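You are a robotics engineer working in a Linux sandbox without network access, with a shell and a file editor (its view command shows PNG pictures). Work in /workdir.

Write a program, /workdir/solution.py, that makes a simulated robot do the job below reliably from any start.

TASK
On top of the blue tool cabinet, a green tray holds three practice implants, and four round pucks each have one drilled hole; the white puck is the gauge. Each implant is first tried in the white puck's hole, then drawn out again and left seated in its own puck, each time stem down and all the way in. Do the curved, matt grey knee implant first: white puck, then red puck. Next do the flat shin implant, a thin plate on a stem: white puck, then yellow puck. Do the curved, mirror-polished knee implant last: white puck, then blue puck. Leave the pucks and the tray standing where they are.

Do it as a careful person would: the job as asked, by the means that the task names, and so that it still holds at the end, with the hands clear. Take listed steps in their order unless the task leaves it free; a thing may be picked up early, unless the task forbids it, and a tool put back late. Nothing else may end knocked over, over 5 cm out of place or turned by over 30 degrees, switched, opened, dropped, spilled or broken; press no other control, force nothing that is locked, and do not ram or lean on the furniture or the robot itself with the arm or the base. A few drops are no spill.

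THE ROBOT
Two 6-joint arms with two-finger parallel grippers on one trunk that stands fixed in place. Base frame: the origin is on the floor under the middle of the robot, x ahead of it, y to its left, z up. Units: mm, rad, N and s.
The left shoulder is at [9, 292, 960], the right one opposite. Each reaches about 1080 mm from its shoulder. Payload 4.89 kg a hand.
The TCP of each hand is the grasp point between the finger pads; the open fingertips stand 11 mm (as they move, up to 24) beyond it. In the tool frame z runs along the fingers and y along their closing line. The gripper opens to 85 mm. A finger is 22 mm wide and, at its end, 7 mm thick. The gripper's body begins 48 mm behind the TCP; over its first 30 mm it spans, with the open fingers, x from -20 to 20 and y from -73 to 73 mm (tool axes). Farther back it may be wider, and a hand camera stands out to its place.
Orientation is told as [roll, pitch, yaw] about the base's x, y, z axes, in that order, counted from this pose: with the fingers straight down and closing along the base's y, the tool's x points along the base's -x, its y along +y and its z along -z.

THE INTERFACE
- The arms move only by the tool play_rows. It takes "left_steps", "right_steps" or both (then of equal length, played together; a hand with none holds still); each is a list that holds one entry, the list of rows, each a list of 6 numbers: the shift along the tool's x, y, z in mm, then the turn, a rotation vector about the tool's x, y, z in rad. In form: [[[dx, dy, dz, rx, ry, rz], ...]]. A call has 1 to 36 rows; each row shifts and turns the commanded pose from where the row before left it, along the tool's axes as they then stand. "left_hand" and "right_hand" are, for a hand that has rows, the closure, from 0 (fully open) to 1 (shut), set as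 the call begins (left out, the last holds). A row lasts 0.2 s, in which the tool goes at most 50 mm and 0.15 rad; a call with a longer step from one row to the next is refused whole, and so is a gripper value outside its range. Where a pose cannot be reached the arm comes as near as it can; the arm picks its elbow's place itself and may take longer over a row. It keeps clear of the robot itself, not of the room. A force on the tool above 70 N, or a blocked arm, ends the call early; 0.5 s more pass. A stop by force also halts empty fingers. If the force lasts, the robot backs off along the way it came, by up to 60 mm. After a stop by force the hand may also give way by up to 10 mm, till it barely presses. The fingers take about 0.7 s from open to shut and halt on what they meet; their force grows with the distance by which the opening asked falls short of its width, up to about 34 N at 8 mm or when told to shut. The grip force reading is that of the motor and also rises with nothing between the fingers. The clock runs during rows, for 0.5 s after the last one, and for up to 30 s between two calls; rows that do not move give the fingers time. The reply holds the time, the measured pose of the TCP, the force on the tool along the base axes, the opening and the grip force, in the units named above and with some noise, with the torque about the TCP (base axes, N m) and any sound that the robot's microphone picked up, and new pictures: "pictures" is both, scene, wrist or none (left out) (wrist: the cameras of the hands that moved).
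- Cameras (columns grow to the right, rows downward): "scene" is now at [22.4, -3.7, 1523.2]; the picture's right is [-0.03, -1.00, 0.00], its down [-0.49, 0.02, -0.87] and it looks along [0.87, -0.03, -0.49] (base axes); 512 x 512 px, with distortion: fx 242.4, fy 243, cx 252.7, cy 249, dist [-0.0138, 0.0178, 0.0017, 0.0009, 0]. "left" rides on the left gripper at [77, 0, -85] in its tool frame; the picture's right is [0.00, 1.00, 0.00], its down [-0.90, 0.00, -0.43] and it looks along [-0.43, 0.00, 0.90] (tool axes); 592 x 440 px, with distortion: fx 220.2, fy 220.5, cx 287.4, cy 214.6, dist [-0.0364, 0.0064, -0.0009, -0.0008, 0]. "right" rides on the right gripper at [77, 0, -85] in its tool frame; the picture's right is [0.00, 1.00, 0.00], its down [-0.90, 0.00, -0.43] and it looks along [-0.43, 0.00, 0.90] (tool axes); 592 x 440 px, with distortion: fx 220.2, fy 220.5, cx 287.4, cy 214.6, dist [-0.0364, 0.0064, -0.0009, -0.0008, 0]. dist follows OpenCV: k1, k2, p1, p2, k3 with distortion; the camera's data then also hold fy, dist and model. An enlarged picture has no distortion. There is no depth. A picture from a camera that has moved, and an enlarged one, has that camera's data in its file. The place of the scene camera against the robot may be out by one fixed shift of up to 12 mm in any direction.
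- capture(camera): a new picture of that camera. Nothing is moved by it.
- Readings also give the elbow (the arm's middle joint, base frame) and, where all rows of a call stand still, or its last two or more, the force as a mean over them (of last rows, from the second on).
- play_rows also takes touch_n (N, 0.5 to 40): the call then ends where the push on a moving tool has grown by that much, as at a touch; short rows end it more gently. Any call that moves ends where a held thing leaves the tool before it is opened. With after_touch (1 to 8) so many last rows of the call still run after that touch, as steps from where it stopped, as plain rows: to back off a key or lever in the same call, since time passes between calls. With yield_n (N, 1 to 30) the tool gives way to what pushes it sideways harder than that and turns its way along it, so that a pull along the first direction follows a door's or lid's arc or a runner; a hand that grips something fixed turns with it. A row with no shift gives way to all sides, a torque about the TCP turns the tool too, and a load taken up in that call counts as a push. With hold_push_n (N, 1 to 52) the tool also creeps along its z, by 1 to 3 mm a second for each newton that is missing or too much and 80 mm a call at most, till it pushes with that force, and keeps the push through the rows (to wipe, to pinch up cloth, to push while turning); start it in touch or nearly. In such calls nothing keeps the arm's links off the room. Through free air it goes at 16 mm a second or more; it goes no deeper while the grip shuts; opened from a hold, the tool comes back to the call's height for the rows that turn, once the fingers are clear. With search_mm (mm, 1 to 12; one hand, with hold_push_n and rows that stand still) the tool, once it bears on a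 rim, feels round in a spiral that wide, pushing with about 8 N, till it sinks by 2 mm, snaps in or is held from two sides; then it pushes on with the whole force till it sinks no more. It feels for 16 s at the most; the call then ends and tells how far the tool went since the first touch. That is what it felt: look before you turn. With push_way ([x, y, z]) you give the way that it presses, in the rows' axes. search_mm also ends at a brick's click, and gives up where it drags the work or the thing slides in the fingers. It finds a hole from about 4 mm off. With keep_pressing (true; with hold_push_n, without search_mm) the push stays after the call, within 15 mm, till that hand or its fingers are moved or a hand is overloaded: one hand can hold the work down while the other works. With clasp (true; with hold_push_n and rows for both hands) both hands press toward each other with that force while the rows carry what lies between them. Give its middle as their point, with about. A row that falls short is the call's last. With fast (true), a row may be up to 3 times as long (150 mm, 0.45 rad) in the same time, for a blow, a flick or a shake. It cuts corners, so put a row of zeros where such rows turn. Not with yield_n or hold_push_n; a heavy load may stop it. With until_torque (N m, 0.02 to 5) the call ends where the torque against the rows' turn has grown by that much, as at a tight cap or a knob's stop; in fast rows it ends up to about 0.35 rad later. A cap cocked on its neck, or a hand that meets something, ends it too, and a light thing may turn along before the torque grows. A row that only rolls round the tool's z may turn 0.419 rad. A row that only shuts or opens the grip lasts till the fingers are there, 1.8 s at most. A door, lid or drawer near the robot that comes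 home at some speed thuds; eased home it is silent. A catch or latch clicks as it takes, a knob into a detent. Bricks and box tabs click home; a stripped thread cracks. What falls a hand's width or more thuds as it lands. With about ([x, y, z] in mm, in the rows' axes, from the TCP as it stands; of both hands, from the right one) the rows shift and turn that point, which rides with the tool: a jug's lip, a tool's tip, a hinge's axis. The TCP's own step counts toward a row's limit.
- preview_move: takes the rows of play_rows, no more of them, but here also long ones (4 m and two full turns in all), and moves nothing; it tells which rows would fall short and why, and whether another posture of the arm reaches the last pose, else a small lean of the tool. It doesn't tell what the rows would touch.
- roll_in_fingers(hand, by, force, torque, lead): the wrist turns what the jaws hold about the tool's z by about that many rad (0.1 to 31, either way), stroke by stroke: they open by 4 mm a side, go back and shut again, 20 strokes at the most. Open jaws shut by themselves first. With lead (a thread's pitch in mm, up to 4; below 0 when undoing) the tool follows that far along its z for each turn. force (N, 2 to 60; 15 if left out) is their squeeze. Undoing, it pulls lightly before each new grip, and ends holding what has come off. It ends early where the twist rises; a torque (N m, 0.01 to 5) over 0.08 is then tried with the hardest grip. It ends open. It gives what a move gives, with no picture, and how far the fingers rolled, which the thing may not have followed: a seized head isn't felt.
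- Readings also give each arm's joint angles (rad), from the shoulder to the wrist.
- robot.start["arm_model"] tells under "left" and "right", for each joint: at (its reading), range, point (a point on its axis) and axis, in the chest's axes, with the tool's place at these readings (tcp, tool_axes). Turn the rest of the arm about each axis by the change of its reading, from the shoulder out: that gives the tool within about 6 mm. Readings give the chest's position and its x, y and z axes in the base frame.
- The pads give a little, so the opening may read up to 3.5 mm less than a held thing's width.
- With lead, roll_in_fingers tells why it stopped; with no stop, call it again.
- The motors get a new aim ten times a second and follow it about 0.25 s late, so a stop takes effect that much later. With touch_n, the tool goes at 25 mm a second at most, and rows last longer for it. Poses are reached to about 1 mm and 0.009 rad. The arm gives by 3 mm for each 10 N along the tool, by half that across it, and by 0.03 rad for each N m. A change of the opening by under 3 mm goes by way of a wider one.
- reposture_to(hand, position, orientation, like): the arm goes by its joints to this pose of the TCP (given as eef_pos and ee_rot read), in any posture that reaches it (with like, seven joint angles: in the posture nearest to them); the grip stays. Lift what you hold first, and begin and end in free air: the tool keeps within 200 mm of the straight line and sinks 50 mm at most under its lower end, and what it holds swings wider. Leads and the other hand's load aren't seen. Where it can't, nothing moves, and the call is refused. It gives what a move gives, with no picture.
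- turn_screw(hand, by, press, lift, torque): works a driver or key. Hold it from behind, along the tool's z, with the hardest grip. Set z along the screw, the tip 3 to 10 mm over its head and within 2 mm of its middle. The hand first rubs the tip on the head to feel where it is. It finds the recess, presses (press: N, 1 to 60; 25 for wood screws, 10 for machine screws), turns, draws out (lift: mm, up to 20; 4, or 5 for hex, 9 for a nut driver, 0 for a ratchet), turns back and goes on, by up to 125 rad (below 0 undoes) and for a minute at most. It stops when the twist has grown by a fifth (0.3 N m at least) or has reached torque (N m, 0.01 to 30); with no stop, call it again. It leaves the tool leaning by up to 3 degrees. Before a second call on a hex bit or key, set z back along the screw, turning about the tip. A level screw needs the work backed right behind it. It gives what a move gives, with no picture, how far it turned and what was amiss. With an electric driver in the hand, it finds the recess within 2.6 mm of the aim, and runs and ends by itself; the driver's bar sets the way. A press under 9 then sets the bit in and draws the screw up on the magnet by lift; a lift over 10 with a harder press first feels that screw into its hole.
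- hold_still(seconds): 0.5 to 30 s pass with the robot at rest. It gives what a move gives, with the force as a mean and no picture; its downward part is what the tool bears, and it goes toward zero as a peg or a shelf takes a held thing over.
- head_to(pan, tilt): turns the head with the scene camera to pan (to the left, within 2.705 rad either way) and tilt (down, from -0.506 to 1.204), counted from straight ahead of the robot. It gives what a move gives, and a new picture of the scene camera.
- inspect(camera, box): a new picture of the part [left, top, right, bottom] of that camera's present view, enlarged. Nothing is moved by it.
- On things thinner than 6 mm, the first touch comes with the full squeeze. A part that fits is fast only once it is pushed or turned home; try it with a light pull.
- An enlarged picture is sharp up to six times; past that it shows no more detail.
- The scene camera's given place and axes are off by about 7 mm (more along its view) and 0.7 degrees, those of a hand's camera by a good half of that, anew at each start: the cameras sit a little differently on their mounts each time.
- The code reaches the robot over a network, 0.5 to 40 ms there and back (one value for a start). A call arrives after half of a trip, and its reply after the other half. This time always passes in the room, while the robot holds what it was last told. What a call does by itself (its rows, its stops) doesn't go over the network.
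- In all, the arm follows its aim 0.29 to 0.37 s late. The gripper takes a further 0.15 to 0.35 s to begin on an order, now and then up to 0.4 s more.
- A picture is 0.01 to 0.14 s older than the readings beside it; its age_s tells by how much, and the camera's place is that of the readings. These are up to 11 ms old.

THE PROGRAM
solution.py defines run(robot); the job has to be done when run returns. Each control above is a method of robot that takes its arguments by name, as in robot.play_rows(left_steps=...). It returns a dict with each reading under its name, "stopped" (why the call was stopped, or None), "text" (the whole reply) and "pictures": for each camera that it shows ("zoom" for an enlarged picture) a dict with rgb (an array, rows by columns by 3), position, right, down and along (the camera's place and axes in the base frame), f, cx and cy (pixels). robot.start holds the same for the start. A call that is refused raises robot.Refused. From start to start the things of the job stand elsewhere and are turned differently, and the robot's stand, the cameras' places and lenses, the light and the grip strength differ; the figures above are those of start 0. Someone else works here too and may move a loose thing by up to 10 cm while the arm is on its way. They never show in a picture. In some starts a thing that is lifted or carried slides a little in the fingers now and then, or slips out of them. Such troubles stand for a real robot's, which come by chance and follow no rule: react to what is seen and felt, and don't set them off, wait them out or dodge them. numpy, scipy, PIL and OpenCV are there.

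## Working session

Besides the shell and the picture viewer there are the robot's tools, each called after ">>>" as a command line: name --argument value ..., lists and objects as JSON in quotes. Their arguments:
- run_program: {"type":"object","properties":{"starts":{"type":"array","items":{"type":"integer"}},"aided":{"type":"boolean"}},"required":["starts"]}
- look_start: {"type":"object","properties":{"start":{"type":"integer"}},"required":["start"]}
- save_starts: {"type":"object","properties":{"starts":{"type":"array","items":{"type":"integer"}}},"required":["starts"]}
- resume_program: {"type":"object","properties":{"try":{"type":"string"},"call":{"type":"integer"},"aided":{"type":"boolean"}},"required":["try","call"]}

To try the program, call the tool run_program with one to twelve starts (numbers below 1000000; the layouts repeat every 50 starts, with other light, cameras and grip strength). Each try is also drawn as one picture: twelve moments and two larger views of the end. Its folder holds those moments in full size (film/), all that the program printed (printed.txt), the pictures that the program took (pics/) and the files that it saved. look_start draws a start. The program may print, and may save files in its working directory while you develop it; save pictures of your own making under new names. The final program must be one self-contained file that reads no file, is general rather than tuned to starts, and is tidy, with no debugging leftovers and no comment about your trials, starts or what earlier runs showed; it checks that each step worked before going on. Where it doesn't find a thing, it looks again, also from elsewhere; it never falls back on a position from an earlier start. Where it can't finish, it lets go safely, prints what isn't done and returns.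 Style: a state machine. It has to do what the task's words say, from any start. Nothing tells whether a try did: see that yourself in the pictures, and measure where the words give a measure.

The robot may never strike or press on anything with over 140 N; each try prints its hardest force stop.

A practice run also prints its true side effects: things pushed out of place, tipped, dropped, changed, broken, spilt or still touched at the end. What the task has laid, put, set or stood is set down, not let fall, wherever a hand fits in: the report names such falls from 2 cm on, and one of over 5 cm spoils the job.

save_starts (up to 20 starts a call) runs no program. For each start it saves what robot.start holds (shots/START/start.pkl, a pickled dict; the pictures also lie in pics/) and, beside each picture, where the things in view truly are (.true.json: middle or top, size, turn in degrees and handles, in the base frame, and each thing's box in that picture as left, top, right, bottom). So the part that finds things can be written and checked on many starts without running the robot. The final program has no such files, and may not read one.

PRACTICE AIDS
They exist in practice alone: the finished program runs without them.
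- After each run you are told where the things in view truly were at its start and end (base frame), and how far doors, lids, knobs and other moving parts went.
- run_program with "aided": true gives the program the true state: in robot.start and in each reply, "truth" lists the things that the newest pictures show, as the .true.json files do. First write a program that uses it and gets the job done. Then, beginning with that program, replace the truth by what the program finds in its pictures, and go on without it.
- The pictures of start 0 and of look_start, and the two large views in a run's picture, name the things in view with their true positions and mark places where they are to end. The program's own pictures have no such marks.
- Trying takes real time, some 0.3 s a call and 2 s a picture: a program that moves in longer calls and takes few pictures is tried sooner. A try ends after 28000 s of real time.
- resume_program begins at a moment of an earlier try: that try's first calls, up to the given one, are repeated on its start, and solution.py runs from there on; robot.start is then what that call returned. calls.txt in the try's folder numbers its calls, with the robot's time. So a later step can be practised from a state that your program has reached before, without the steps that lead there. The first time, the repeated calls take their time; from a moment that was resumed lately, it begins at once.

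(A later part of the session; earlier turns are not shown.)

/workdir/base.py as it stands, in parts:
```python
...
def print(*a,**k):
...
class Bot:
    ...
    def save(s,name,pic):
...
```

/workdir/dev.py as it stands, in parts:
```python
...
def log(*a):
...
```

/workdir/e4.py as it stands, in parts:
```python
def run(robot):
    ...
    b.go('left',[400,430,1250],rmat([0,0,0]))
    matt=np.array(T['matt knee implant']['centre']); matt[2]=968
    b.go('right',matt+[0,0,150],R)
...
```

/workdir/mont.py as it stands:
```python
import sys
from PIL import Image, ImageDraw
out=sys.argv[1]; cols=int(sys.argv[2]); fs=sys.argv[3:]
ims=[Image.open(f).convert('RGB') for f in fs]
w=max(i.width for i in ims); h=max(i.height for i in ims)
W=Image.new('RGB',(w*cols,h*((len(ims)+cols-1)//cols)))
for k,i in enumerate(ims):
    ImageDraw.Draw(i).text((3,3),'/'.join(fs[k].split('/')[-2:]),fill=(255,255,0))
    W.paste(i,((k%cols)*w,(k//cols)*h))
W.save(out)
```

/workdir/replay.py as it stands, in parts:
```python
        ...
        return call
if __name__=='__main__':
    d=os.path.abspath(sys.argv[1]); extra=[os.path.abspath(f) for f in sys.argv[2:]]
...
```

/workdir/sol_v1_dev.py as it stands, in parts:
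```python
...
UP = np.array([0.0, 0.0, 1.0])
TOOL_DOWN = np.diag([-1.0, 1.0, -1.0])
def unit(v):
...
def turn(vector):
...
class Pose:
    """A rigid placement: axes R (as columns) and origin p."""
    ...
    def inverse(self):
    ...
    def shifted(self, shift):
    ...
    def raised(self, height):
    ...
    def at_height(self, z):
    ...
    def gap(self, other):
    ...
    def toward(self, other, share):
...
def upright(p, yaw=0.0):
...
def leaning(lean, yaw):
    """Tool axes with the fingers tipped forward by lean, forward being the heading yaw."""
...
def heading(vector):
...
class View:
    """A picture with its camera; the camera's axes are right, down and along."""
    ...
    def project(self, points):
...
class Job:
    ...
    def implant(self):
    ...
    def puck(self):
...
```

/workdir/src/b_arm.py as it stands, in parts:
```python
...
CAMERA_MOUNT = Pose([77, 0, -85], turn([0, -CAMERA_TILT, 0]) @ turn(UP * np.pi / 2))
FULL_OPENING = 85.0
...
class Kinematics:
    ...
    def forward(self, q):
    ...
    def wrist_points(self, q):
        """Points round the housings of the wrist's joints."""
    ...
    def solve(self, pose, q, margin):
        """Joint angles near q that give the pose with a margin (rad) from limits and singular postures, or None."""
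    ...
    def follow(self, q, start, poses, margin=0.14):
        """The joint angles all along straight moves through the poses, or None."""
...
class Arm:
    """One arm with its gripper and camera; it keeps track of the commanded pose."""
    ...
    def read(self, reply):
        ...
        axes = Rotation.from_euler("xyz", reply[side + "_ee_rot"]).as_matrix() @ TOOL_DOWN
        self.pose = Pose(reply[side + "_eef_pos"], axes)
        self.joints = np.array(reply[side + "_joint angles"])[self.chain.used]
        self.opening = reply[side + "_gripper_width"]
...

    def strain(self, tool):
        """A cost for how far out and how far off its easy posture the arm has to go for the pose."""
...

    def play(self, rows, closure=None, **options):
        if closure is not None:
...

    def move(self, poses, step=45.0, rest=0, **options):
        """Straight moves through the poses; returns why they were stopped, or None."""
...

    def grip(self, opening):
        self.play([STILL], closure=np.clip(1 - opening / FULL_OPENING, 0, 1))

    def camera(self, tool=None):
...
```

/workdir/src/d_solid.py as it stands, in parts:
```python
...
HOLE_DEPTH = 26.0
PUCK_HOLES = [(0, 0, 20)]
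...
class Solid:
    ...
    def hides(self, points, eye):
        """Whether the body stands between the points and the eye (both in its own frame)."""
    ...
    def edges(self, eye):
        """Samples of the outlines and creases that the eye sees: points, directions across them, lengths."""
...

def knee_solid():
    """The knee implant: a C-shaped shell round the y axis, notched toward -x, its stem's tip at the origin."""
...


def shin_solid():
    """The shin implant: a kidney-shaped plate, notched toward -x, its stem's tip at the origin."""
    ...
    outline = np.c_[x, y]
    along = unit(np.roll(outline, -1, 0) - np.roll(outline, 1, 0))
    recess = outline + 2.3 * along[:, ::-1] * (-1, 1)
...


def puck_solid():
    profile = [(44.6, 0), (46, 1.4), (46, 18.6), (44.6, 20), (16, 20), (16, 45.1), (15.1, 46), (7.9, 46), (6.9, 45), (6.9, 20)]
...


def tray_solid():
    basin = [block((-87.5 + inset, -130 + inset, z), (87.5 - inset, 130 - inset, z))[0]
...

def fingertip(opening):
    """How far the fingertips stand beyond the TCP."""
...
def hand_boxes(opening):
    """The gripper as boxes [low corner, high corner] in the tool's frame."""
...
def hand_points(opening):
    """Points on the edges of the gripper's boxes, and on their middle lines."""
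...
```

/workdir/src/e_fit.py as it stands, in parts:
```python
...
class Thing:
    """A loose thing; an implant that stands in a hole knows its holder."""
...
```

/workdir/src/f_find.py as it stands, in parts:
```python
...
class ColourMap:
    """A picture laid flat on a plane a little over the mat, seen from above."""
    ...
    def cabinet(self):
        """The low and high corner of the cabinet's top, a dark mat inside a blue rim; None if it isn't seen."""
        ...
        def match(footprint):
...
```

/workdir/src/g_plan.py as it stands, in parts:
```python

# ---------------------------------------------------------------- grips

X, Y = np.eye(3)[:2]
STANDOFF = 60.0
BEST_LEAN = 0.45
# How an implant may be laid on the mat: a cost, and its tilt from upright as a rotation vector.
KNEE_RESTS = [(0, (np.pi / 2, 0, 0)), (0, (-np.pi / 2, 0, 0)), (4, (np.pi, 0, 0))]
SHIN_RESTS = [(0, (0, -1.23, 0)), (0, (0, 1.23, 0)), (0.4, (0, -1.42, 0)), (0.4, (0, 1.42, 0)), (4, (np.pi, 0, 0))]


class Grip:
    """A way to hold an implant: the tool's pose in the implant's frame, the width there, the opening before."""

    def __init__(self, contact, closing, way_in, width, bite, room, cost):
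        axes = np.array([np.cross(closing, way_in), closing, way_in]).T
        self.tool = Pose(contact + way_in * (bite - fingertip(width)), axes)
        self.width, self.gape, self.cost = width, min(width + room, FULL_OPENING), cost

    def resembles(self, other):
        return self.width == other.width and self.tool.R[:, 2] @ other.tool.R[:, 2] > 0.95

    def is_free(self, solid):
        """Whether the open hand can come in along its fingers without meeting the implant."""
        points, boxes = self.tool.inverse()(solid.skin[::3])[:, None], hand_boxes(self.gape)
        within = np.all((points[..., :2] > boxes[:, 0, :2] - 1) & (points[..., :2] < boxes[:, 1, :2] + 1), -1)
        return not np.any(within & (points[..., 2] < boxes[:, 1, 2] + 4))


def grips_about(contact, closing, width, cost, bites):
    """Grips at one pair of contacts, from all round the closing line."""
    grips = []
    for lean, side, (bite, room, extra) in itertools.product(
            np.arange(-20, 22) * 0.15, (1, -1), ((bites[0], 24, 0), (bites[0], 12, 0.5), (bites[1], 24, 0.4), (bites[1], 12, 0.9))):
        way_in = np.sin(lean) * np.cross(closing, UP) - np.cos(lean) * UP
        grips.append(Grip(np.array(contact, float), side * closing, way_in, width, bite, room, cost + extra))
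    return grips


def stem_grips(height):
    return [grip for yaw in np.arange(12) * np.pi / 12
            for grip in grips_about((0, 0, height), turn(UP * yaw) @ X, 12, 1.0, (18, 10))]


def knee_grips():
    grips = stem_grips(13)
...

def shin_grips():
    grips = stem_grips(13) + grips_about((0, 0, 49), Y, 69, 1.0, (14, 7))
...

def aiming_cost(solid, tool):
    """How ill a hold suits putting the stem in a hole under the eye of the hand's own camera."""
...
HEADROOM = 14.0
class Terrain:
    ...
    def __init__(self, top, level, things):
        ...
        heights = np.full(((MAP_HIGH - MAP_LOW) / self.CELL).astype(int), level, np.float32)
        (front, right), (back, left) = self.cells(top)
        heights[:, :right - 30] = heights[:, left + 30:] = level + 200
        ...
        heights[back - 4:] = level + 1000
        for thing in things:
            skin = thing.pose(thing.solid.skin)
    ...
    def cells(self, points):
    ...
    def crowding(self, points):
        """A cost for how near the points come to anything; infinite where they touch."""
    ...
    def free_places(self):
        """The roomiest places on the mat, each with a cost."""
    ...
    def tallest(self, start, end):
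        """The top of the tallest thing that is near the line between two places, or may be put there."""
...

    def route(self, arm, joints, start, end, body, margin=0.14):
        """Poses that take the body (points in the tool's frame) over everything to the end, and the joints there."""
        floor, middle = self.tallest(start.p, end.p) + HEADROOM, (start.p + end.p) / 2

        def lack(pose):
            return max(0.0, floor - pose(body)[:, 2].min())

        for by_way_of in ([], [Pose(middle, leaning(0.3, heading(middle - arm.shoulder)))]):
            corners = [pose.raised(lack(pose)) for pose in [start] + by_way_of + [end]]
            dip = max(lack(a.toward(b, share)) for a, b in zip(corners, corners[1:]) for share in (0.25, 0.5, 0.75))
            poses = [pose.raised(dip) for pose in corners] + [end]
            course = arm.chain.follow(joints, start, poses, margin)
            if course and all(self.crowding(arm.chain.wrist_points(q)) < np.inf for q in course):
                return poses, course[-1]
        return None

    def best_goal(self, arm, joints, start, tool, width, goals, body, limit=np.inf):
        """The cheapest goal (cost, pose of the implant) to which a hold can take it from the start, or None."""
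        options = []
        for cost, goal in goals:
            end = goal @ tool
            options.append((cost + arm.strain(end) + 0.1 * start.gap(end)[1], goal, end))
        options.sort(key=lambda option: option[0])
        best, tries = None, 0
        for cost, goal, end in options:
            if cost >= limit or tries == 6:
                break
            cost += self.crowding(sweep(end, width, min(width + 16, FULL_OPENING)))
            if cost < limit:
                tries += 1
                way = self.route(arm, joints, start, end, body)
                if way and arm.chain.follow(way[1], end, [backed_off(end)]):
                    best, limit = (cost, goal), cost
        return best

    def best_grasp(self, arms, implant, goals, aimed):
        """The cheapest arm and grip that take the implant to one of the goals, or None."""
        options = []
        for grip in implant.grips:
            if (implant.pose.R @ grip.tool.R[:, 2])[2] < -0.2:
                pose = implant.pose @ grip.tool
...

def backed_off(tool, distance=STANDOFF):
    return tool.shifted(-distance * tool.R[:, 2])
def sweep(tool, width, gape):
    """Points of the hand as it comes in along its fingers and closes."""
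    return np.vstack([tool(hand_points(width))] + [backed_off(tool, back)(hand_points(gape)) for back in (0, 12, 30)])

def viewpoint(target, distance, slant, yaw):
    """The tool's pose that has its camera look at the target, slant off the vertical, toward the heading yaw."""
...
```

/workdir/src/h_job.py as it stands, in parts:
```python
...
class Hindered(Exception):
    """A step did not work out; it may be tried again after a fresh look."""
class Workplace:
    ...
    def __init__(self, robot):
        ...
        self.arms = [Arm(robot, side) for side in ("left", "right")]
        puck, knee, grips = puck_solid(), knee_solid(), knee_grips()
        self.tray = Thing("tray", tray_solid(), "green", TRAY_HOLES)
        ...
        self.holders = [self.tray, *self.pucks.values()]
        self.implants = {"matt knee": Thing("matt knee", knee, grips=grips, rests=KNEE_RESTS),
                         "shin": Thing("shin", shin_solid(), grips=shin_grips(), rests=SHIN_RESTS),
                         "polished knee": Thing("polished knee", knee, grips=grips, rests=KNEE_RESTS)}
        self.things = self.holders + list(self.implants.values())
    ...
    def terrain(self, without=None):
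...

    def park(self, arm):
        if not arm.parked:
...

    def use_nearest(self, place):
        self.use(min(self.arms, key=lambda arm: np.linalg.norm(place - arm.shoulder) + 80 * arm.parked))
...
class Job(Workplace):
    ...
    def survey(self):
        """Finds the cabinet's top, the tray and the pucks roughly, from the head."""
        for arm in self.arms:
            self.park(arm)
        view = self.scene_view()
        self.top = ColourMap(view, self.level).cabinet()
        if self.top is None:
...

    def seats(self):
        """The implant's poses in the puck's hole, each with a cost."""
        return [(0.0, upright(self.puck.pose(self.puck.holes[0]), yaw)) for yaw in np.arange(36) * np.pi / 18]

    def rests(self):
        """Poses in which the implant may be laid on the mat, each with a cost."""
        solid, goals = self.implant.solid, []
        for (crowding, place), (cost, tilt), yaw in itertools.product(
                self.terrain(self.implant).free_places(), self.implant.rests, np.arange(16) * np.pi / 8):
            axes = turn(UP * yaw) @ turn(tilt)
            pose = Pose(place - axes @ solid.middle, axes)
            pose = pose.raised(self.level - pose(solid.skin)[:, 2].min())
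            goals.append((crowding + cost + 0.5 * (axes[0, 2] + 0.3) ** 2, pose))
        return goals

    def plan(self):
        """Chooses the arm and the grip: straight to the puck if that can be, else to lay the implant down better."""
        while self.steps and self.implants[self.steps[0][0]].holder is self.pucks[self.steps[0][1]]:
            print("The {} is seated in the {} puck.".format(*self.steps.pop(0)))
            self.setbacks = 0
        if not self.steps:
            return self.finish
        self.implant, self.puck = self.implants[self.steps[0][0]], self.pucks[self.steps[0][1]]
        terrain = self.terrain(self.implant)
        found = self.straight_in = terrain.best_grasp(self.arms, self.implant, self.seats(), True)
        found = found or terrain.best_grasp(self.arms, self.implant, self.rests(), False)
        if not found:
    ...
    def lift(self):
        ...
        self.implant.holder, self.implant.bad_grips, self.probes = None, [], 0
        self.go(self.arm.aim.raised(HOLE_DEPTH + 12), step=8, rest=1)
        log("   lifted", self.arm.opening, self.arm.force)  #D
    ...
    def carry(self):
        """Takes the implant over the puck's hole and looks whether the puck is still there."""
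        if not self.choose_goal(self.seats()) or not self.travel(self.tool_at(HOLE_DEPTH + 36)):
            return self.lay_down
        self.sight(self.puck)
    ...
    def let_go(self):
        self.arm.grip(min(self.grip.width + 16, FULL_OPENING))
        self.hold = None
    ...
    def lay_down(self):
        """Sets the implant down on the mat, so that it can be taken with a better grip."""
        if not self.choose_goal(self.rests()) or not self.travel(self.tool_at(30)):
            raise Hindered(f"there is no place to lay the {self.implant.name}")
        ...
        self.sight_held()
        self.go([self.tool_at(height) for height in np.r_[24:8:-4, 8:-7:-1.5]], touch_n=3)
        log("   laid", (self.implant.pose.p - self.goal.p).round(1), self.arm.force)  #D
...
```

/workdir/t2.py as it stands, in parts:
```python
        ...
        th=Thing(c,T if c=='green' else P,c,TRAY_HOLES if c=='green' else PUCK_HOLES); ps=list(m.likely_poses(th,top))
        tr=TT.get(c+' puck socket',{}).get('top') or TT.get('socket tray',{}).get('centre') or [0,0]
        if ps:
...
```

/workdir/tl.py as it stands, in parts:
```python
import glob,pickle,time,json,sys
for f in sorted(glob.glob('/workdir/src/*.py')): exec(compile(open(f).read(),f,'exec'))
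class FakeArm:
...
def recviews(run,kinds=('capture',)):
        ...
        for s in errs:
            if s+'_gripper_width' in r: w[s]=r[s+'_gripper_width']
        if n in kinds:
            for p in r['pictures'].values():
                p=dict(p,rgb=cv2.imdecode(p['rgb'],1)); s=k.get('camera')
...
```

```bash
cd /workdir; cp -r src src_v2; python - <<'E'
p='/workdir/src/g_plan.py'; s=open(p).read()
def rep(a,b,new):
    global s
    i=s.index(a); j=s.index(b,i); s=s[:i]+new+s[j:]
s=s.replace("STANDOFF = 60.0\n","STANDOFF = 60.0\nLIFT, HOVER = HOLE_DEPTH + 12, HOLE_DEPTH + 36\n")
rep("SHIN_RESTS =","\n\n\nclass Grip",'''SHIN_RESTS = [(cost, (0, side * tilt, 0)) for cost, tilt in ((0, 1.23), (0.4, 1.42), (0.8, 1.62)) for side in (-1, 1)] + [(4, (np.pi, 0, 0))]''')
rep("    def is_free","def grips_about",'''    def is_free(self, solid):
        """Whether the open hand can come in along its fingers, and shut, without meeting the implant elsewhere."""
        points, boxes = self.tool.inverse()(solid.skin[::2])[:, None], hand_boxes(self.gape)
        within = np.all((points[..., :2] > boxes[:, 0, :2] - 1) & (points[..., :2] < boxes[:, 1, :2] + 1), -1)
        shut = hand_boxes(self.width + 4)
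        return not np.any(within & (points[..., 2] < boxes[:, 1, 2] + 4)
                          | np.all((points > shut[:, 0]) & (points < shut[:, 1]), -1))


''')
rep("def stem_grips","def aiming_cost",'''def stem_grips(heights):
    return [grip for height in heights for yaw in np.arange(12) * np.pi / 12
            for grip in grips_about((0, 0, height), turn(UP * yaw) @ X, 12, 1.0, (18, 10))]


def pinches(edge, closing, inward, width):
    """Grips on a thin part, over its edge."""
    return [Grip(np.array(edge, float), side * closing, turn(closing * skew) @ inward, width, bite, room, 1.5 + abs(skew) + extra)
            for side, skew in itertools.product((1, -1), (0, -0.35, 0.35, -0.7, 0.7))
            for bite, room, extra in ((15, 18, 0), (15, 11, 0.4), (10, 18, 0.5), (10, 11, 0.9))]


def knee_grips():
    grips = stem_grips((13, 24))
    for angle in np.radians([0, -30, 30, -60, 60, -88, 90]):
        outward = np.array([np.sin(angle), 0, np.cos(angle)])
        grips += grips_about(49 * UP + 23.5 * outward, Y, 60, abs(angle), (20, 11))
        for side in (-1, 1):
            grips += pinches(49 * UP + 23.5 * outward + side * 30 * Y, outward, -side * Y, 10)
    for y in (-14, 14):
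        grips += grips_about((0, y, 49), X, 57, 1.0, (18, 9))
    return grips


def shin_grips():
    grips = stem_grips((13, 22)) + grips_about((0, 0, 49), Y, 69, 1.0, (14, 7))
    for y, cost in ((0, 0), (-10, 0.6), (10, 0.6)):
        grips += grips_about((0.4, y, 49), X, 43, cost, (15, 8))
    for x, y in shin_outline()[::2]:
        grips += pinches((x, y, 49.2), UP, -unit((x, 0.7 * y, 0)), 5.5)
    return grips


''')
rep("        (front, right), (back, left) = self.cells(top)","        for thing in things:",'''        if top is not None:
            (front, right), (back, left) = self.cells(top)
            heights[:, :right - 30] = heights[:, left + 30:] = level + 200
            heights[front - 5:back + 5, right - 30:left + 30] = level + 15
            heights[front + 9:back - 9, right + 9:left - 9] = level
            heights[back - 4:] = level + 1000
''')
rep("    def route(","def backed_off",'''    def route(self, arm, joints, start, end, body, margin=0.14):
        """Poses that take the body (points in the tool's frame) over everything to the end, and the joints there."""
        floor, middle = self.tallest(start.p, end.p) + HEADROOM, (start.p + end.p) / 2

        def lack(pose):
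            return max(0.0, floor - pose(body)[:, 2].min())

        easy = Pose(middle, leaning(0.3, heading(middle - arm.shoulder)))
        for inward, by_way_of in itertools.product((0, 0.6), ([], [easy])):
            corners = [arm.drawn_up(pose, lack(pose), inward) for pose in [start] + by_way_of + [end]]
            dip = max(lack(a.toward(b, share)) for a, b in zip(corners, corners[1:]) for share in (0.25, 0.5, 0.75))
            poses = [arm.drawn_up(pose, dip, inward) for pose in corners] + [end]
            course = arm.chain.follow(joints, start, poses, margin)
            if course:
                passed = [arm.chain.wrist_points(q) for q in course]
                passed += [low.toward(high, share)(body) for low, high in ((start, poses[0]), (end, poses[-2]))
                           for share in (0.3, 0.6) if inward]
                if self.crowding(np.vstack(passed)) < np.inf:
                    return poses, course[-1]
        return None

    def best_goal(self, arm, joints, start, tool, width, goals, body, limit=np.inf):
        """The cheapest goal (cost, pose of the implant) to which a hold can take it from the start, or None."""
        options = []
        for cost, goal in goals:
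            end = goal @ tool
            if cost < limit and end.R[2, 2] < -0.2:
                options.append((cost + arm.strain(end) + 0.1 * start.gap(end)[1], goal, end))
        best, tries = None, 0
        for cost, goal, end in sorted(options, key=lambda option: option[0]):
            if cost >= limit or tries == 6:
                break
            cost += self.crowding(sweep(end, width, min(width + 16, FULL_OPENING)))
            if cost < limit:
                tries += 1
                way = self.route(arm, joints, start, end.raised(HOVER), body)
                if way and arm.chain.follow(way[1], end.raised(HOVER), [end, backed_off(end)]):
                    best, limit = (cost, goal), cost
        return best

    def best_grasp(self, arms, implant, goals, aimed):
        """The cheapest arm and grip that take the implant to one of the goals, or None."""
        options = []
        for grip in implant.grips:
            if (implant.pose.R @ grip.tool.R[:, 2])[2] < -0.2:
                pose = implant.pose @ grip.tool
                cost = grip.cost + sum(grip.resembles(bad) for bad in implant.bad_grips)
                cost += aiming_cost(implant.solid, grip.tool) if aimed else 0
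                if cost < np.inf:
                    cost += self.crowding(sweep(pose, grip.width, grip.gape))
                if cost < np.inf and grip.is_free(implant.solid):
                    options += [(cost + arm.strain(pose) + 0.05 * arm.parked, arm, grip, pose) for arm in arms]
        best, limit = None, np.inf
        for cost, arm, grip, pose in sorted(options, key=lambda option: option[0]):
            if cost >= limit:
                break
            way = self.route(arm, arm.joints, arm.pose, backed_off(pose), hand_points(grip.gape))
            course = way and arm.chain.follow(way[1], backed_off(pose), [pose, pose.raised(LIFT)])
            if course:
                body = np.vstack([hand_points(grip.width), grip.tool.inverse()(implant.solid.skin[::5])])
                found = self.best_goal(arm, course[-1], pose.raised(LIFT), grip.tool, grip.width, goals, body, limit - cost)
                if found:
                    best, limit = (arm, grip), cost + found[0]
        return best


''')
open(p,'w').write(s)

p='/workdir/src/d_solid.py'; s=open(p).read()
rep("def shin_solid","    along = unit(",'''def shin_outline():
    angle = np.linspace(0, 2 * np.pi, 48, endpoint=False)
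    y = 34.7 * np.sign(np.sin(angle)) * np.abs(np.sin(angle)) ** 0.9
    return np.c_[np.maximum(23.3 * np.sign(np.cos(angle)) * np.abs(np.cos(angle)) ** 0.9, -15 - 0.36 * np.abs(y)), y]


def shin_solid():
    """The shin implant: a kidney-shaped plate, notched toward -x, its stem's tip at the origin."""
    outline = shin_outline()
''')
open(p,'w').write(s)

p='/workdir/src/b_arm.py'; s=open(p).read()
s=s.replace('''    def play(self, rows''','''    def drawn_up(self, tool, rise, inward):
        """The pose raised, and brought toward the shoulder by a share of the rise."""
        return tool.shifted(rise * (UP + inward * unit((self.shoulder - tool.p) * (1, 1, 0))))

    def play(self, rows''')
s=s.replace('''    def grip(self, opening):''','''    def reposture(self, pose):
        """Goes to the pose by the joints, into a posture like the one at the start."""
        orientation = Rotation.from_matrix(pose.R @ TOOL_DOWN).as_euler("xyz").tolist()
        like = list(self.robot.start[self.side + "_joint angles"])
        self.read(self.robot.reposture_to(hand=self.side, position=pose.p.tolist(), orientation=orientation, like=like))
        self.aim = self.pose

    def grip(self, opening):''')
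open(p,'w').write(s)

p='/workdir/src/h_job.py'; s=open(p).read()
rep("    def park(","    def use_nearest",'''    def park(self):
        """Takes the working arm out of the other's way."""
        arm = self.arm
        rest = Pose([330, np.sign(arm.shoulder[1]) * 470, self.level + 330], leaning(0, 0))
        if not arm.parked and not self.travel(rest):
            arm.move(arm.drawn_up(arm.aim, max(0, self.level + 300 - arm.aim.p[2]), 0.7))
            arm.reposture(rest)
        if arm.pose.gap(rest)[0] > 40:
            raise Hindered(f"the {arm.side} arm does not get out of the way")
        arm.parked = True

    def use(self, arm):
        if arm is not self.arm:
            self.park()
            self.arm = arm

''')
s=s.replace('''        for arm in self.arms:
            self.park(arm)
        view = self.scene_view()''','''        for arm in self.arms:
            self.use(arm)
        self.park()
        view = self.scene_view()''')
s=s.replace('''        for arm in self.arms:
            self.park(arm)
        for name''','''        self.park()
        for name''')
s=s.replace("self.arm.aim.raised(HOLE_DEPTH + 12)","self.arm.aim.raised(LIFT)").replace("self.tool_at(HOLE_DEPTH + 36)","self.tool_at(HOVER)").replace("self.travel(self.tool_at(30))","self.travel(self.tool_at(HOVER))").replace("np.r_[24:8:-4, 8:-7:-1.5]","np.r_[HOVER:8:-4, 8:-7:-1.5]")
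open(p,'w').write(s)
E
cat > mc.py <<'E'
# offline Monte Carlo of the planner with a kinematic fake robot. python mc.py SEED0 COUNT [implant]
import sys,os
src=''.join(l for f in sorted(__import__('glob').glob('/workdir/src/*.py')) for l in open(f) if not l.rstrip().endswith('  #D'))
from tl import *
open('/tmp/mc_src%d.py'%os.getpid(),'w').write(src); exec(compile(src,'/tmp/mc_src%d.py'%os.getpid(),'exec'))
for n in ('knee_solid','shin_solid','puck_solid','tray_solid','knee_grips','shin_grips'): globals()[n]=functools.cache(globals()[n])
class Fake:
    class Refused(Exception): pass
    def __init__(s,st): s.start=st; s.r={k:v for k,v in st.items() if k!='pictures'}; s.job=None; s.short=0; s.rep=0
    def put(s,side,pose,q):
        s.r[side+'_eef_pos']=pose.p; s.r[side+'_ee_rot']=Rotation.from_matrix(pose.R@TOOL_DOWN).as_euler('xyz'); s.r[side+'_joint angles']=np.insert(q,2,0)
    def play_rows(s,**k):
        side='left' if 'left_steps' in k else 'right'; arm=s.job.arms[side=='right']; pose,q=arm.aim,arm.joints; got=arm.pose
        if side+'_hand' in k: c=k[side+'_hand']; s.r[side+'_gripper_width']=s.job.grip.width if c==1 else 85*(1-c)
        for row in k[side+'_steps'][0]:
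            pose=pose@Pose(row[:3],turn(row[3:])); n=arm.chain.solve(pose,q,0.0)
            if n is None: s.short+=1; break
            q,got=n,pose
        s.put(side,got,q); return dict(s.r,stopped=None)
    def reposture_to(s,hand,position,orientation,like):
        s.rep+=1; arm=s.job.arms[hand=='right']; p=Pose(position,Rotation.from_euler('xyz',orientation).as_matrix()@TOOL_DOWN)
        s.put(hand,p,arm.chain.solve(p,np.array(like)[arm.chain.used],0)); return dict(s.r,stopped=None)
def com(solid): return np.argwhere(solid.filled).mean(0)*solid.cell+solid.low
def settle(job,imp,pose,rng,n=1500,step=1.0):
    T=job.terrain(imp); H=cv2.erode(T.tight,cv2.getStructuringElement(cv2.MORPH_ELLIPSE,(3,3))); c=com(imp.solid); P=imp.solid.skin[::3]-c
    def h(x,R): W=P@R.T+np.r_[x,0]; return np.max(H[tuple(T.cells(W).T)]-W[:,2])
    x,R=pose(c)[:2],pose.R; e=h(x,R)
    for i in range(n):
        a=step*10**rng.uniform(-1,0); x2=np.clip(x+rng.normal(0,2.5*a,2),job.top[0]+35,job.top[1]-35); R2=turn(rng.normal(0,.07*a,3))@R; e2=h(x2,R2)
        if e2<e-0.03*np.linalg.norm(x2-x)-1e-3: x,R,e=x2,R2,e2
    return Pose(np.r_[x,e]-R@c,R)
class Sim(Job):
    def sight(s,h): pass
    def sight_held(s): pass
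    def sight_resting(s): return True
    def refit(s,*a): return True
    def search(s):
        s.arm.grip(85)
        if not s.implant.holder: s.implant.pose=settle(s,s.implant,s.implant.pose,s.rng,600,.6)
        s.use_nearest(s.implant.middle)
        for slant, swing in ((0.1, 0), (0.7, -1.1), (0.7, 1.1)): s.view_from(s.implant.middle, 230, slant, swing)
        return s.plan
    def holder_of(s,i): return i.holder
    def insert(s):
        s.go(s.tool_at(0)); return s.release
Arm.close_up=lambda *a:None
def setup(start):
    st=pickle.load(open(f'/workdir/shots/{start}/start.pkl','rb')); rb=Fake(st); job=rb.job=Sim(rb); T={}
    for c in ('scene','left','right'):
        for t in json.load(open(f'/workdir/shots/{start}/pics/000_{c}.true.json'))['things']: T[t['name']]=t
    try:
        for c,p in job.pucks.items(): p.pose=upright(T[c+' puck socket']['top']).at_height(960)
        job.tray.pose=upright(T['socket tray']['centre']).at_height(960)
        for n,k in (('matt knee','matt knee implant'),('shin','flat shin implant'),('polished knee','polished knee implant')):
            job.implants[n].pose=upright(T[k]['centre']).at_height(968); job.implants[n].holder=job.tray
    except KeyError: return None
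    tops=[ColourMap(mkview(st['pictures'][c],Pose()),960).cabinet() for c in ('left','right')]; job.top=np.mean([t for t in tops if t is not None],0)
    for a in job.arms:
        a.pose=a.aim=a.chain.forward(a.joints)[0]; rb.put(a.side,a.pose,a.joints)
    for a in job.arms: job.use(a)
    job.park(); return job
def drive(job,state,until):
    trace=[]
    while state and len(job.steps)>until and state!=job.finish:
        name=state.__name__
        try:
            state=state()
            if name=='plan' and state==job.approach: trace.append('%s%s%g'%(job.arm.side[0],'' if job.straight_in else '-lay',job.grip.width))
            if name=='carry' and state==job.lay_down: trace.append('carry>lay')
        except Hindered as e:
            trace.append('!'+name+':'+str(e)[:22])
            if sum(t[0]=='!' for t in trace)>1 or name=='plan': break
            state=job.after_trouble(state)
        if len(trace)>9: break
    return trace
def case(seed,which=None):
    rng=np.random.default_rng(seed); job=None
    while not job: start=int(rng.integers(30)); job=setup(start)
    job.rng=rng; leg=int(rng.integers(6)) if which is None else 2*which+int(rng.integers(2))
    for n,c in STEPS[:leg]: i=job.implants[n]; i.holder=job.pucks[c]; i.pose=upright(i.holder.pose(PUCK_HOLES[0]),rng.uniform(-1,1))
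    job.steps=list(STEPS[leg:]); imp=job.implant=job.implants[STEPS[leg][0]]; a=imp.pose.p; b=job.pucks[STEPS[leg][1]].pose.p
    at=a+(b-a)*np.clip(rng.uniform(-.3,1.3),0,1)+rng.normal(0,[25,70][rng.integers(2)],3); at[:2]=np.clip(at[:2],job.top[0]+45,job.top[1]-45)
    R=Rotation.random(random_state=seed).as_matrix(); imp.holder=None
    imp.pose=settle(job,imp,Pose(at-R@imp.solid.centre,R),rng,int(rng.choice([500,1500]))); return job,start,leg
if __name__=='__main__':
    import builtins; out=builtins.print; print=lambda *a:None
    if sys.argv[1]=='nominal':
        for s in range(30):
            job=setup(s)
            if job: t=time.time(); tr=drive(job,job.plan,0); job.park(); out(s,len(job.steps),tr,job.robot.short,job.robot.rep,round(time.time()-t))
    else:
      for seed in range(int(sys.argv[1]),int(sys.argv[1])+int(sys.argv[2])):
        job,start,leg=case(seed,int(sys.argv[3]) if len(sys.argv)>3 else None); imp=job.implant; m,ax,y=imp.middle,imp.pose.R[:,2],imp.pose.R[:,1]; t=time.time()
        job.use_nearest(m); job.view_from(m,230,.7,1.1); tr=drive(job,job.plan,5-leg)
        out(seed,'OK ' if len(job.steps)<=5-leg else 'BAD','s%d'%start,imp.name[:4],leg,m.round(),'az %.2f yz %.2f'%(ax[2],y[2]),' '.join(tr),'short',job.robot.short,job.robot.rep,'%.0fs'%(time.time()-t),flush=True)
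E
export OMP_NUM_THREADS=1 OPENBLAS_NUM_THREADS=1; (timeout 500 python mc.py nominal > /tmp/nom.txt 2>&1 &) ; timeout 500 python mc.py 0 14 2>&1 | tail -20; cat /tmp/nom.txt | tail -30
```

```text
0 OK  s25 shin 3 [854.  19. 972.] az 0.37 yz 0.00 r-lay5.5 r69 r60 short 0 0 20s
1 OK  s14 shin 3 [654. 154. 996.] az -0.94 yz 0.27 r-lay12 l69 r60 short 0 0 271s
2 BAD s25 matt 1 [ 872. -166. 1000.] az -0.19 yz -0.88 r-lay57 l-lay12 l-lay12 l-lay12 l-lay12 l-lay12 l-lay12 l-lay12 l-lay12 l-lay12 short 0 0 157s
3 OK  s24 matt 0 [ 545. -171. 1000.] az -0.07 yz -1.00 r57 l60 short 0 0 12s
4 OK  s21 poli 5 [723. 255. 995.] az -0.62 yz 0.00 l60 short 0 0 3s
5 OK  s20 poli 4 [475.  72. 990.] az -0.01 yz -1.00 l57 l60 short 0 0 10s
```

```bash
cd /workdir; python - <<'E'
p='/workdir/src/g_plan.py'; s=open(p).read()
def rep(a,b,new):
    global s
    i=s.index(a); j=s.index(b,i); s=s[:i]+new+s[j:]
rep("    def best_goal(","def backed_off",'''    def best_goal(self, arm, joints, start, tool, width, goals, body, limit=np.inf):
        """The cheapest of the goals to which a hold can take the implant from the start: its cost and pose, or None."""
        options = []
        for cost, goal in goals.open_to(tool, width, self.level):
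            if cost < limit:
                end = goal @ tool
                options.append((cost + arm.strain(end) + 0.1 * start.gap(end)[1], goal, end))
        best, tries = None, 0
        for cost, goal, end in sorted(options, key=lambda option: option[0]):
            if cost >= limit or tries == 6:
                break
            cost += self.crowding(sweep(end, width, width + LET_GO))
            if cost < limit:
                tries += 1
                way = self.route(arm, joints, start, end.raised(HOVER), body)
                if way and arm.chain.follow(way[1], end.raised(HOVER), [end, backed_off(end)]) and goals.leads_on(goal):
                    best, limit = (cost, goal), cost
        return best

    def best_grasp(self, arms, implant, goals, good_enough=0.0):
        """The cheapest arm and grip that take the implant to one of the goals, or None."""
        options = []
        for grip in implant.grips:
            if (implant.pose.R @ grip.tool.R[:, 2])[2] < -0.2 and not (goals.aimed and grip.aiming_cost == np.inf):
                pose = implant.pose @ grip.tool
                cost = grip.cost + sum(grip.resembles(bad) for bad in implant.bad_grips)
                cost += self.crowding(sweep(pose, grip.width, grip.gape)) + (grip.aiming_cost if goals.aimed else 0)
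                if cost < np.inf and grip.is_free:
                    least = min([cost for cost, _ in goals.open_to(grip.tool, grip.width, self.level)], default=np.inf)
                    options += [(cost + least + arm.strain(pose) + 0.05 * arm.parked, least, arm, grip, pose) for arm in arms]
        best, limit = None, np.inf
        for cost, least, arm, grip, pose in sorted(options, key=lambda option: option[0]):
            if cost >= limit - good_enough:
                break
            way = self.route(arm, arm.joints, arm.pose, backed_off(pose), hand_points(grip.gape))
            course = way and arm.chain.follow(way[1], backed_off(pose), [pose, pose.raised(LIFT)])
            if course:
                body = np.vstack([hand_points(grip.width), grip.tool.inverse()(implant.solid.skin[::5])])
                found = self.best_goal(arm, course[-1], pose.raised(LIFT), grip.tool, grip.width, goals, body, limit - cost + least)
                if found:
                    best, limit = (arm, grip), cost - least + found[0]
        return best


class Goals:
    """Poses (each with a cost) in which an implant may be put; aimed ones need the stem's tip in sight."""

    def __init__(self, choices, aimed, leads_on=lambda goal: True):
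        self.choices, self.aimed, self.leads_on = choices, aimed, functools.cache(leads_on)
        tilts = np.reshape([np.r_[goal.R[2], goal.p[2]] for _, goal in choices], (-1, 4))
        self.tilts, self.which = np.unique(tilts.round(3), axis=0, return_inverse=True)

    def open_to(self, tool, width, level):
        """Those in which a hand that holds it so comes from above and stays over the level."""
        lowest = np.min(sweep(tool, width, width + LET_GO) @ self.tilts[:, :3].T, 0) + self.tilts[:, 3]
        usable = (lowest > level + 1.5) & (self.tilts[:, :3] @ tool.R[:, 2] < -0.2)
        return list(itertools.compress(self.choices, usable[self.which.ravel()]))


''')
s=s.replace("[backed_off(tool, back)(hand_points(gape)) for back in (0, 12, 30)])","[backed_off(tool, back)(hand_points(min(gape, FULL_OPENING))) for back in (0, 12, 30)])")
s=s.replace("STANDOFF = 60.0\n","STANDOFF = 60.0\nLET_GO = 16\n")
rep("class Grip:","def grips_about",'''class Grip:
    """A way to hold an implant: the tool's pose in the implant's frame, the width there, the opening before."""

    def __init__(self, solid, contact, closing, way_in, width, bite, room, cost):
        axes = np.array([np.cross(closing, way_in), closing, way_in]).T
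        self.solid, self.tool = solid, Pose(contact + way_in * (bite - fingertip(width)), axes)
        self.width, self.gape, self.cost = width, min(width + room, FULL_OPENING), cost

    def resembles(self, other):
        return self.width == other.width and self.tool.R[:, 2] @ other.tool.R[:, 2] > 0.95

    @functools.cached_property
    def is_free(self):
        """Whether the open hand can come in along its fingers, and shut, without meeting the implant elsewhere."""
        points = self.tool.inverse()(self.solid.skin[::2])[:, None]
        boxes, shut = hand_boxes(self.gape), hand_boxes(self.width + 4)
        within = np.all((points[..., :2] > boxes[:, 0, :2] - 1) & (points[..., :2] < boxes[:, 1, :2] + 1), -1)
        return not np.any(within & (points[..., 2] < boxes[:, 1, 2] + 4)
                          | np.all((points > shut[:, 0]) & (points < shut[:, 1]), -1))

    @functools.cached_property
    def aiming_cost(self):
        """How ill the hold suits putting the stem in a hole under the eye of the hand's own camera."""
        lean, eye = np.arccos(np.clip(-self.tool.R[2, 2], -1, 1)), self.tool(CAMERA_MOUNT.p)
        tip = np.array([[0, 0, 0], [0, 0, 7]]) + 8 * unit(eye * (1, 1, 0))
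        if lean > 1.15 or eye[2] < 30 or self.solid.hides(tip, eye).any():
            return np.inf
        return 1.5 * abs(lean - BEST_LEAN) + 0.2 * (eye[0] > 50)


''')
rep("def aiming_cost(solid","# ------","")
s=s.replace("def grips_about(contact","def grips_about(solid, contact").replace("Grip(np.array(contact","Grip(solid, np.array(contact").replace("Grip(np.array(edge","Grip(solid, np.array(edge")
s=s.replace("def stem_grips(heights","def stem_grips(solid, heights").replace("def pinches(edge","def pinches(solid, edge").replace("def knee_grips()","def knee_grips(solid)").replace("def shin_grips()","def shin_grips(solid)")
s=s.replace("grips_about((","grips_about(solid, (").replace("grips_about(49","grips_about(solid, 49").replace("pinches(49","pinches(solid, 49").replace("pinches((","pinches(solid, (").replace("stem_grips((","stem_grips(solid, (")
open(p,'w').write(s)

p='/workdir/src/h_job.py'; s=open(p).read()
s=s.replace("puck, knee, grips = puck_solid(), knee_solid(), knee_grips()","puck, knee, shin = puck_solid(), knee_solid(), shin_solid()\n        grips = knee_grips(knee)")
s=s.replace('Thing("shin", shin_solid(), grips=shin_grips(),','Thing("shin", shin, grips=shin_grips(shin),')
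rep("    def seats(","    def plan(",'''    def seats(self):
        """The implant's poses in the puck's hole."""
        return Goals([(0.0, upright(self.puck.pose(self.puck.holes[0]), yaw)) for yaw in np.arange(36) * np.pi / 18], True)

    def rests(self):
        """Poses in which the implant may be laid on the mat, to be taken up again with a better grip."""
        solid, terrain, choices = self.implant.solid, self.terrain(self.implant), []
        for (crowding, place), (cost, tilt), yaw in itertools.product(
                terrain.free_places(), self.implant.rests, np.arange(16) * np.pi / 8):
            axes = turn(UP * yaw) @ turn(tilt)
            pose = Pose(place - axes @ solid.middle, axes)
            pose = pose.raised(self.level - pose(solid.skin)[:, 2].min())
            choices.append((crowding + cost + 0.5 * (axes[0, 2] + 0.3) ** 2, pose))

        def leads_on(goal):
            laid = Thing(self.implant.name, solid, grips=self.implant.grips)
            laid.pose = goal
            return goal.R[2, 2] < -0.9 or terrain.best_grasp(self.arms, laid, self.seats(), 100)

        return Goals(choices, False, leads_on)

''')
s=s.replace("self.seats(), True)\n        found = found","self.seats())\n        found = found").replace("self.rests(), False)","self.rests(), 0.4)")
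s=s.replace("self.arm.grip(min(self.grip.width + 16, FULL_OPENING))","self.arm.grip(self.grip.width + LET_GO)")
open(p,'w').write(s)
E
sed -i 's/round(time.time()-t))$/round(time.time()-t),flush=True)/' mc.py
export OMP_NUM_THREADS=1 OPENBLAS_NUM_THREADS=1; (timeout 400 python mc.py nominal > /tmp/nom.txt 2>&1 &) ; timeout 400 python mc.py 0 24 2>&1 | tail -24; cat /tmp/nom.txt | tail -30
```

```text
0 OK  s25 shin 3 [854.  19. 972.] az 0.37 yz 0.00 r-lay5.5 r69 r60 short 0 0 25s
1 OK  s14 shin 3 [654. 154. 996.] az -0.94 yz 0.27 r-lay12 l69 r60 short 0 0 29s
2 OK  s25 matt 1 [ 872. -166. 1000.] az -0.19 yz -0.88 r-lay57 r57 r43 short 0 0 17s
3 OK  s24 matt 0 [ 545. -171. 1000.] az -0.07 yz -1.00 r57 l60 short 0 0 6s
4 OK  s21 poli 5 [723. 255. 995.] az -0.62 yz 0.00 l60 short 0 0 3s
5 OK  s20 poli 4 [475.  72. 990.] az -0.01 yz -1.00 l57 l60 short 0 0 5s
6 BAD s13 shin 3 [809.  86. 978.] az 0.46 yz -0.59 !plan:no grip takes the shin short 0 0 7s
7 OK  s28 shin 3 [598. 101. 986.] az -1.00 yz 0.00 l-lay12 l69 l60 short 0 0 42s
8 OK  s21 matt 1 [532.  71. 983.] az 0.47 yz -0.88 l57 r43 short 0 0 8s
9 OK  s12 poli 5 [675.  57. 983.] az 0.47 yz 0.88 l57 short 0 0 3s
10 OK  s23 poli 5 [818. 189. 997.] az -0.83 yz -0.00 l-lay12 l57 short 0 0 21s
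11 OK  s4 matt 0 [ 526. -174. 1053.] az 0.60 yz -0.79 r57 r60 short 0 0 6s
12 OK  s18 matt 1 [591.  29. 996.] az -0.71 yz 0.00 r-lay12 l57 l43 short 0 0 21s
13 OK  s26 poli 5 [631. 228. 997.] az -0.83 yz -0.00 l-lay12 l57 short 0 0 29s
14 OK  s4 poli 4 [577. -46. 999.] az -0.97 yz 0.00 l-lay12 r57 l60 short 0 0 24s
15 OK  s27 poli 4 [ 577. -187. 1007.] az -0.98 yz 0.00 l-lay12 l57 r60 short 0 0 27s
16 OK  s16 shin 3 [707.  20. 986.] az -1.00 yz -0.00 l-lay12 r69 l60 short 0 0 25s
17 OK  s22 poli 5 [653. 123. 999.] az -1.00 yz 0.00 l-lay12 l10 short 0 0 32s
0 0 ['r60', 'r60', 'r43', 'l43', 'l60', 'l60'] 0 0 30
1 0 ['r60', 'r60', 'r43', 'r43', 'r60', 'r60'] 0 0 17
2 0 ['r60', 'r60', 'r43', 'l43', 'l60', 'l60'] 0 0 17
3 0 ['r60', 'r60', 'r43', 'r43', 'r60', 'r60'] 0 0 16
4 0 ['r60', 'r60', 'r43', 'r43', 'r60', 'r60'] 0 0 19
5 0 ['r60', 'r60', 'r43', 'r43', 'l60', 'l60'] 0 0 20
6 0 ['r60', 'r60', 'l43', 'l43', 'l60', 'l60'] 0 0 19
7 0 ['r60', 'r60', 'r43', 'r43', 'r60', 'l60'] 0 0 19
9 0 ['r60', 'r60', 'r43', 'r43', 'r60', 'l60'] 0 0 19
10 0 ['r60', 'r60', 'r43', 'r43', 'r60', 'l60'] 0 0 19
11 0 ['r60', 'r60', 'r43', 'r43', 'r60', 'l60'] 0 0 17
12 0 ['r60', 'r60', 'r43', 'r43', 'r60', 'l60'] 0 0 17
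13 0 ['r60', 'r60', 'l43', 'l43', 'l60', 'l60'] 0 0 16
14 0 ['r60', 'r60', 'r43', 'r43', 'r60', 'l60'] 0 0 16
15 0 ['r60', 'r60', 'l43', 'l43', 'l60', 'l60'] 0 0 19
16 0 ['r60', 'r60', 'l43', 'l43', 'l60', 'l60'] 0 0 20
17 0 ['r60', 'r60', 'l43', 'l43', 'l60', 'l60'] 0 0 22
18 0 ['r60', 'r60', 'r43', 'r43', 'r60', 'l60'] 0 0 20
20 0 ['r60', 'r60', 'r43', 'r43', 'l60', 'l60'] 0 0 18
```

```bash
cd /workdir; cat > mcv.py <<'E'
import sys; seeds=sys.argv[2:]; which=int(sys.argv[1]); 
from mc import *
ims=[]
for seed in seeds:
    job,start,leg=case(int(seed),None if which<0 else which); imp=job.implant
    for sl,yaw in ((0.05,0),(0.9,0.5)):
        cam=viewpoint(imp.middle,230,sl,yaw)@CAMERA_MOUNT
        v=View(dict(position=cam.p,right=cam.R[:,0],down=cam.R[:,1],along=cam.R[:,2],f=350,cx=150,cy=150,rgb=np.zeros((300,300,3),np.uint8)))
        im=v.rgb.copy()
        for t in job.things:
            for x,y in v.project(t.edges(v,job.things)[0]): cv2.circle(im,(int(x),int(y)),1,(255,255,0) if t is imp else (0,160,255),-1)
        c=job.top; cv2.polylines(im,[v.project([[c[0,0],c[0,1],972],[c[0,0],c[1,1],972],[c[1,0],c[1,1],972],[c[1,0],c[0,1],972]]).clip(-9999,9999).astype(np.int32)],True,(90,90,90)) if sl<.1 else 0
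        cv2.putText(im,seed,(5,15),0,.5,(255,255,255)); ims.append(im)
sheet(ims,6)
E
export OMP_NUM_THREADS=1 OPENBLAS_NUM_THREADS=1; (timeout 570 python mc.py 100 60 1 > /tmp/m1.txt 2>&1 &) ; timeout 570 python mc.py 200 60 1 > /tmp/m2.txt 2>&1; cat /tmp/m1.txt /tmp/m2.txt | awk '{print $2}' | sort | uniq -c; grep -h 'BAD\|!\|short [1-9]\|>lay' /tmp/m1.txt /tmp/m2.txt
```

```text
      1 BAD
     78 OK
111 BAD s14 shin 2 [805.  63. 972.] az 0.37 yz -0.00 !plan:no grip takes the shin short 0 0 7s
```

```bash
cd /workdir; export OMP_NUM_THREADS=1 OPENBLAS_NUM_THREADS=1; cat /tmp/m1.txt /tmp/m2.txt | sed 's/.*yz [-0-9.]* //; s/ short.*//; s/[lr]-//g; s/ [lr]\(43\|60\)$//; s/[lr]\([0-9]\)/\1/g' | sort | uniq -c | sort -rn; python mcv.py 1 111; cp pics/a.png pics/b.png; python mcv.py -1 6; python mont.py pics/a.png 1 pics/a.png pics/b.png; python -c "
from PIL import Image; i=Image.open('/workdir/pics/a.png'); i.crop((0,0,600,600)).save('/workdir/pics/a.png')"
```

```text
     26 lay5.5 69
     26 lay12 69
     20 69
      5 43
      1 lay12 lay12 69
      1 !plan:no grip takes the shin
```

View /workdir/pics/a.png

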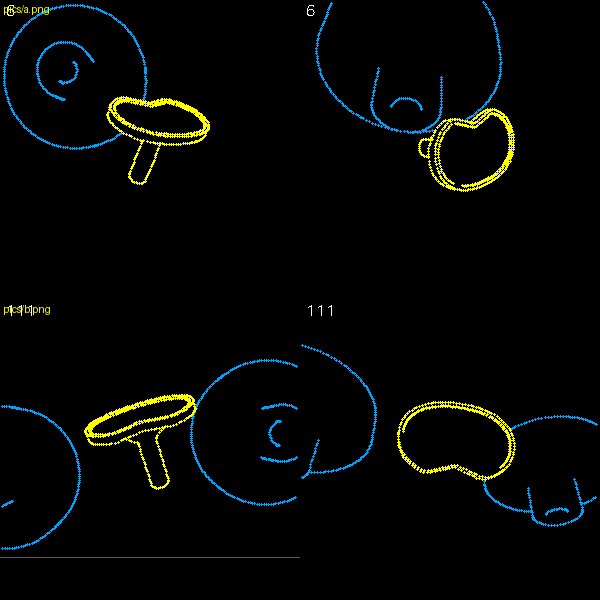

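```bash
cd /workdir
python - <<'E'
import glob,re,collections,numpy as np
R=collections.defaultdict(list)
for f in sorted(glob.glob('runs/01[12]_*/log.txt')):
    step=None; out=[]; st=None
    for l in open(f):
        m=re.match(r"== (\w+) \[\('(.*?)', '(.*?)'\)\]",l)
        if m: st=m[1]; step=m[2]
        m=re.match(r"\s+(resting|held) ([\d.]+)",l)
        if m: R[m[1],st,step].append(float(m[2]))
        m=re.match(r"\s+inserted (\w+) \[(.*?)\].*probe (\d+)",l)
        if m and float(m[2].split()[2])<3: out.append(step[0]+m[3])
    print(f[5:15],' '.join(out))
for k in sorted(R): print(k,len(R[k]),np.percentile(R[k],[0,10,50]).round(2))
E
```

```text
011_start0 
011_start2 
011_start3 
011_start4 
011_start5 
011_start6 
011_start7 
011_start8 
012_start2 m0 m0 s2
012_start3 m0 m0
012_start4 m0 m0 s2
('held', 'align', 'matt knee') 40 [0.71 0.77 0.83]
('held', 'align', 'polished knee') 24 [0.66 0.72 0.76]
('held', 'align', 'shin') 40 [0.7  0.73 0.77]
('held', 'carry', 'matt knee') 18 [0.71 0.75 0.84]
('held', 'carry', 'polished knee') 10 [0.63 0.7  0.75]
('held', 'carry', 'shin') 14 [0.65 0.71 0.78]
('held', 'lay_down', 'matt knee') 1 [0.8 0.8 0.8]
('held', 'lay_down', 'shin') 2 [0.69 0.69 0.7 ]
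('held', 'lift', 'matt knee') 23 [0.73 0.74 0.81]
('held', 'lift', 'polished knee') 11 [0.72 0.72 0.82]
('held', 'lift', 'shin') 19 [0.65 0.73 0.77]
('resting', 'approach', 'matt knee') 10 [0.67 0.67 0.76]
('resting', 'approach', 'shin') 9 [0.18 0.18 0.65]
('resting', 'release', 'matt knee') 6 [0.76 0.76 0.78]
('resting', 'release', 'shin') 2 [0.78 0.78 0.8 ]
```

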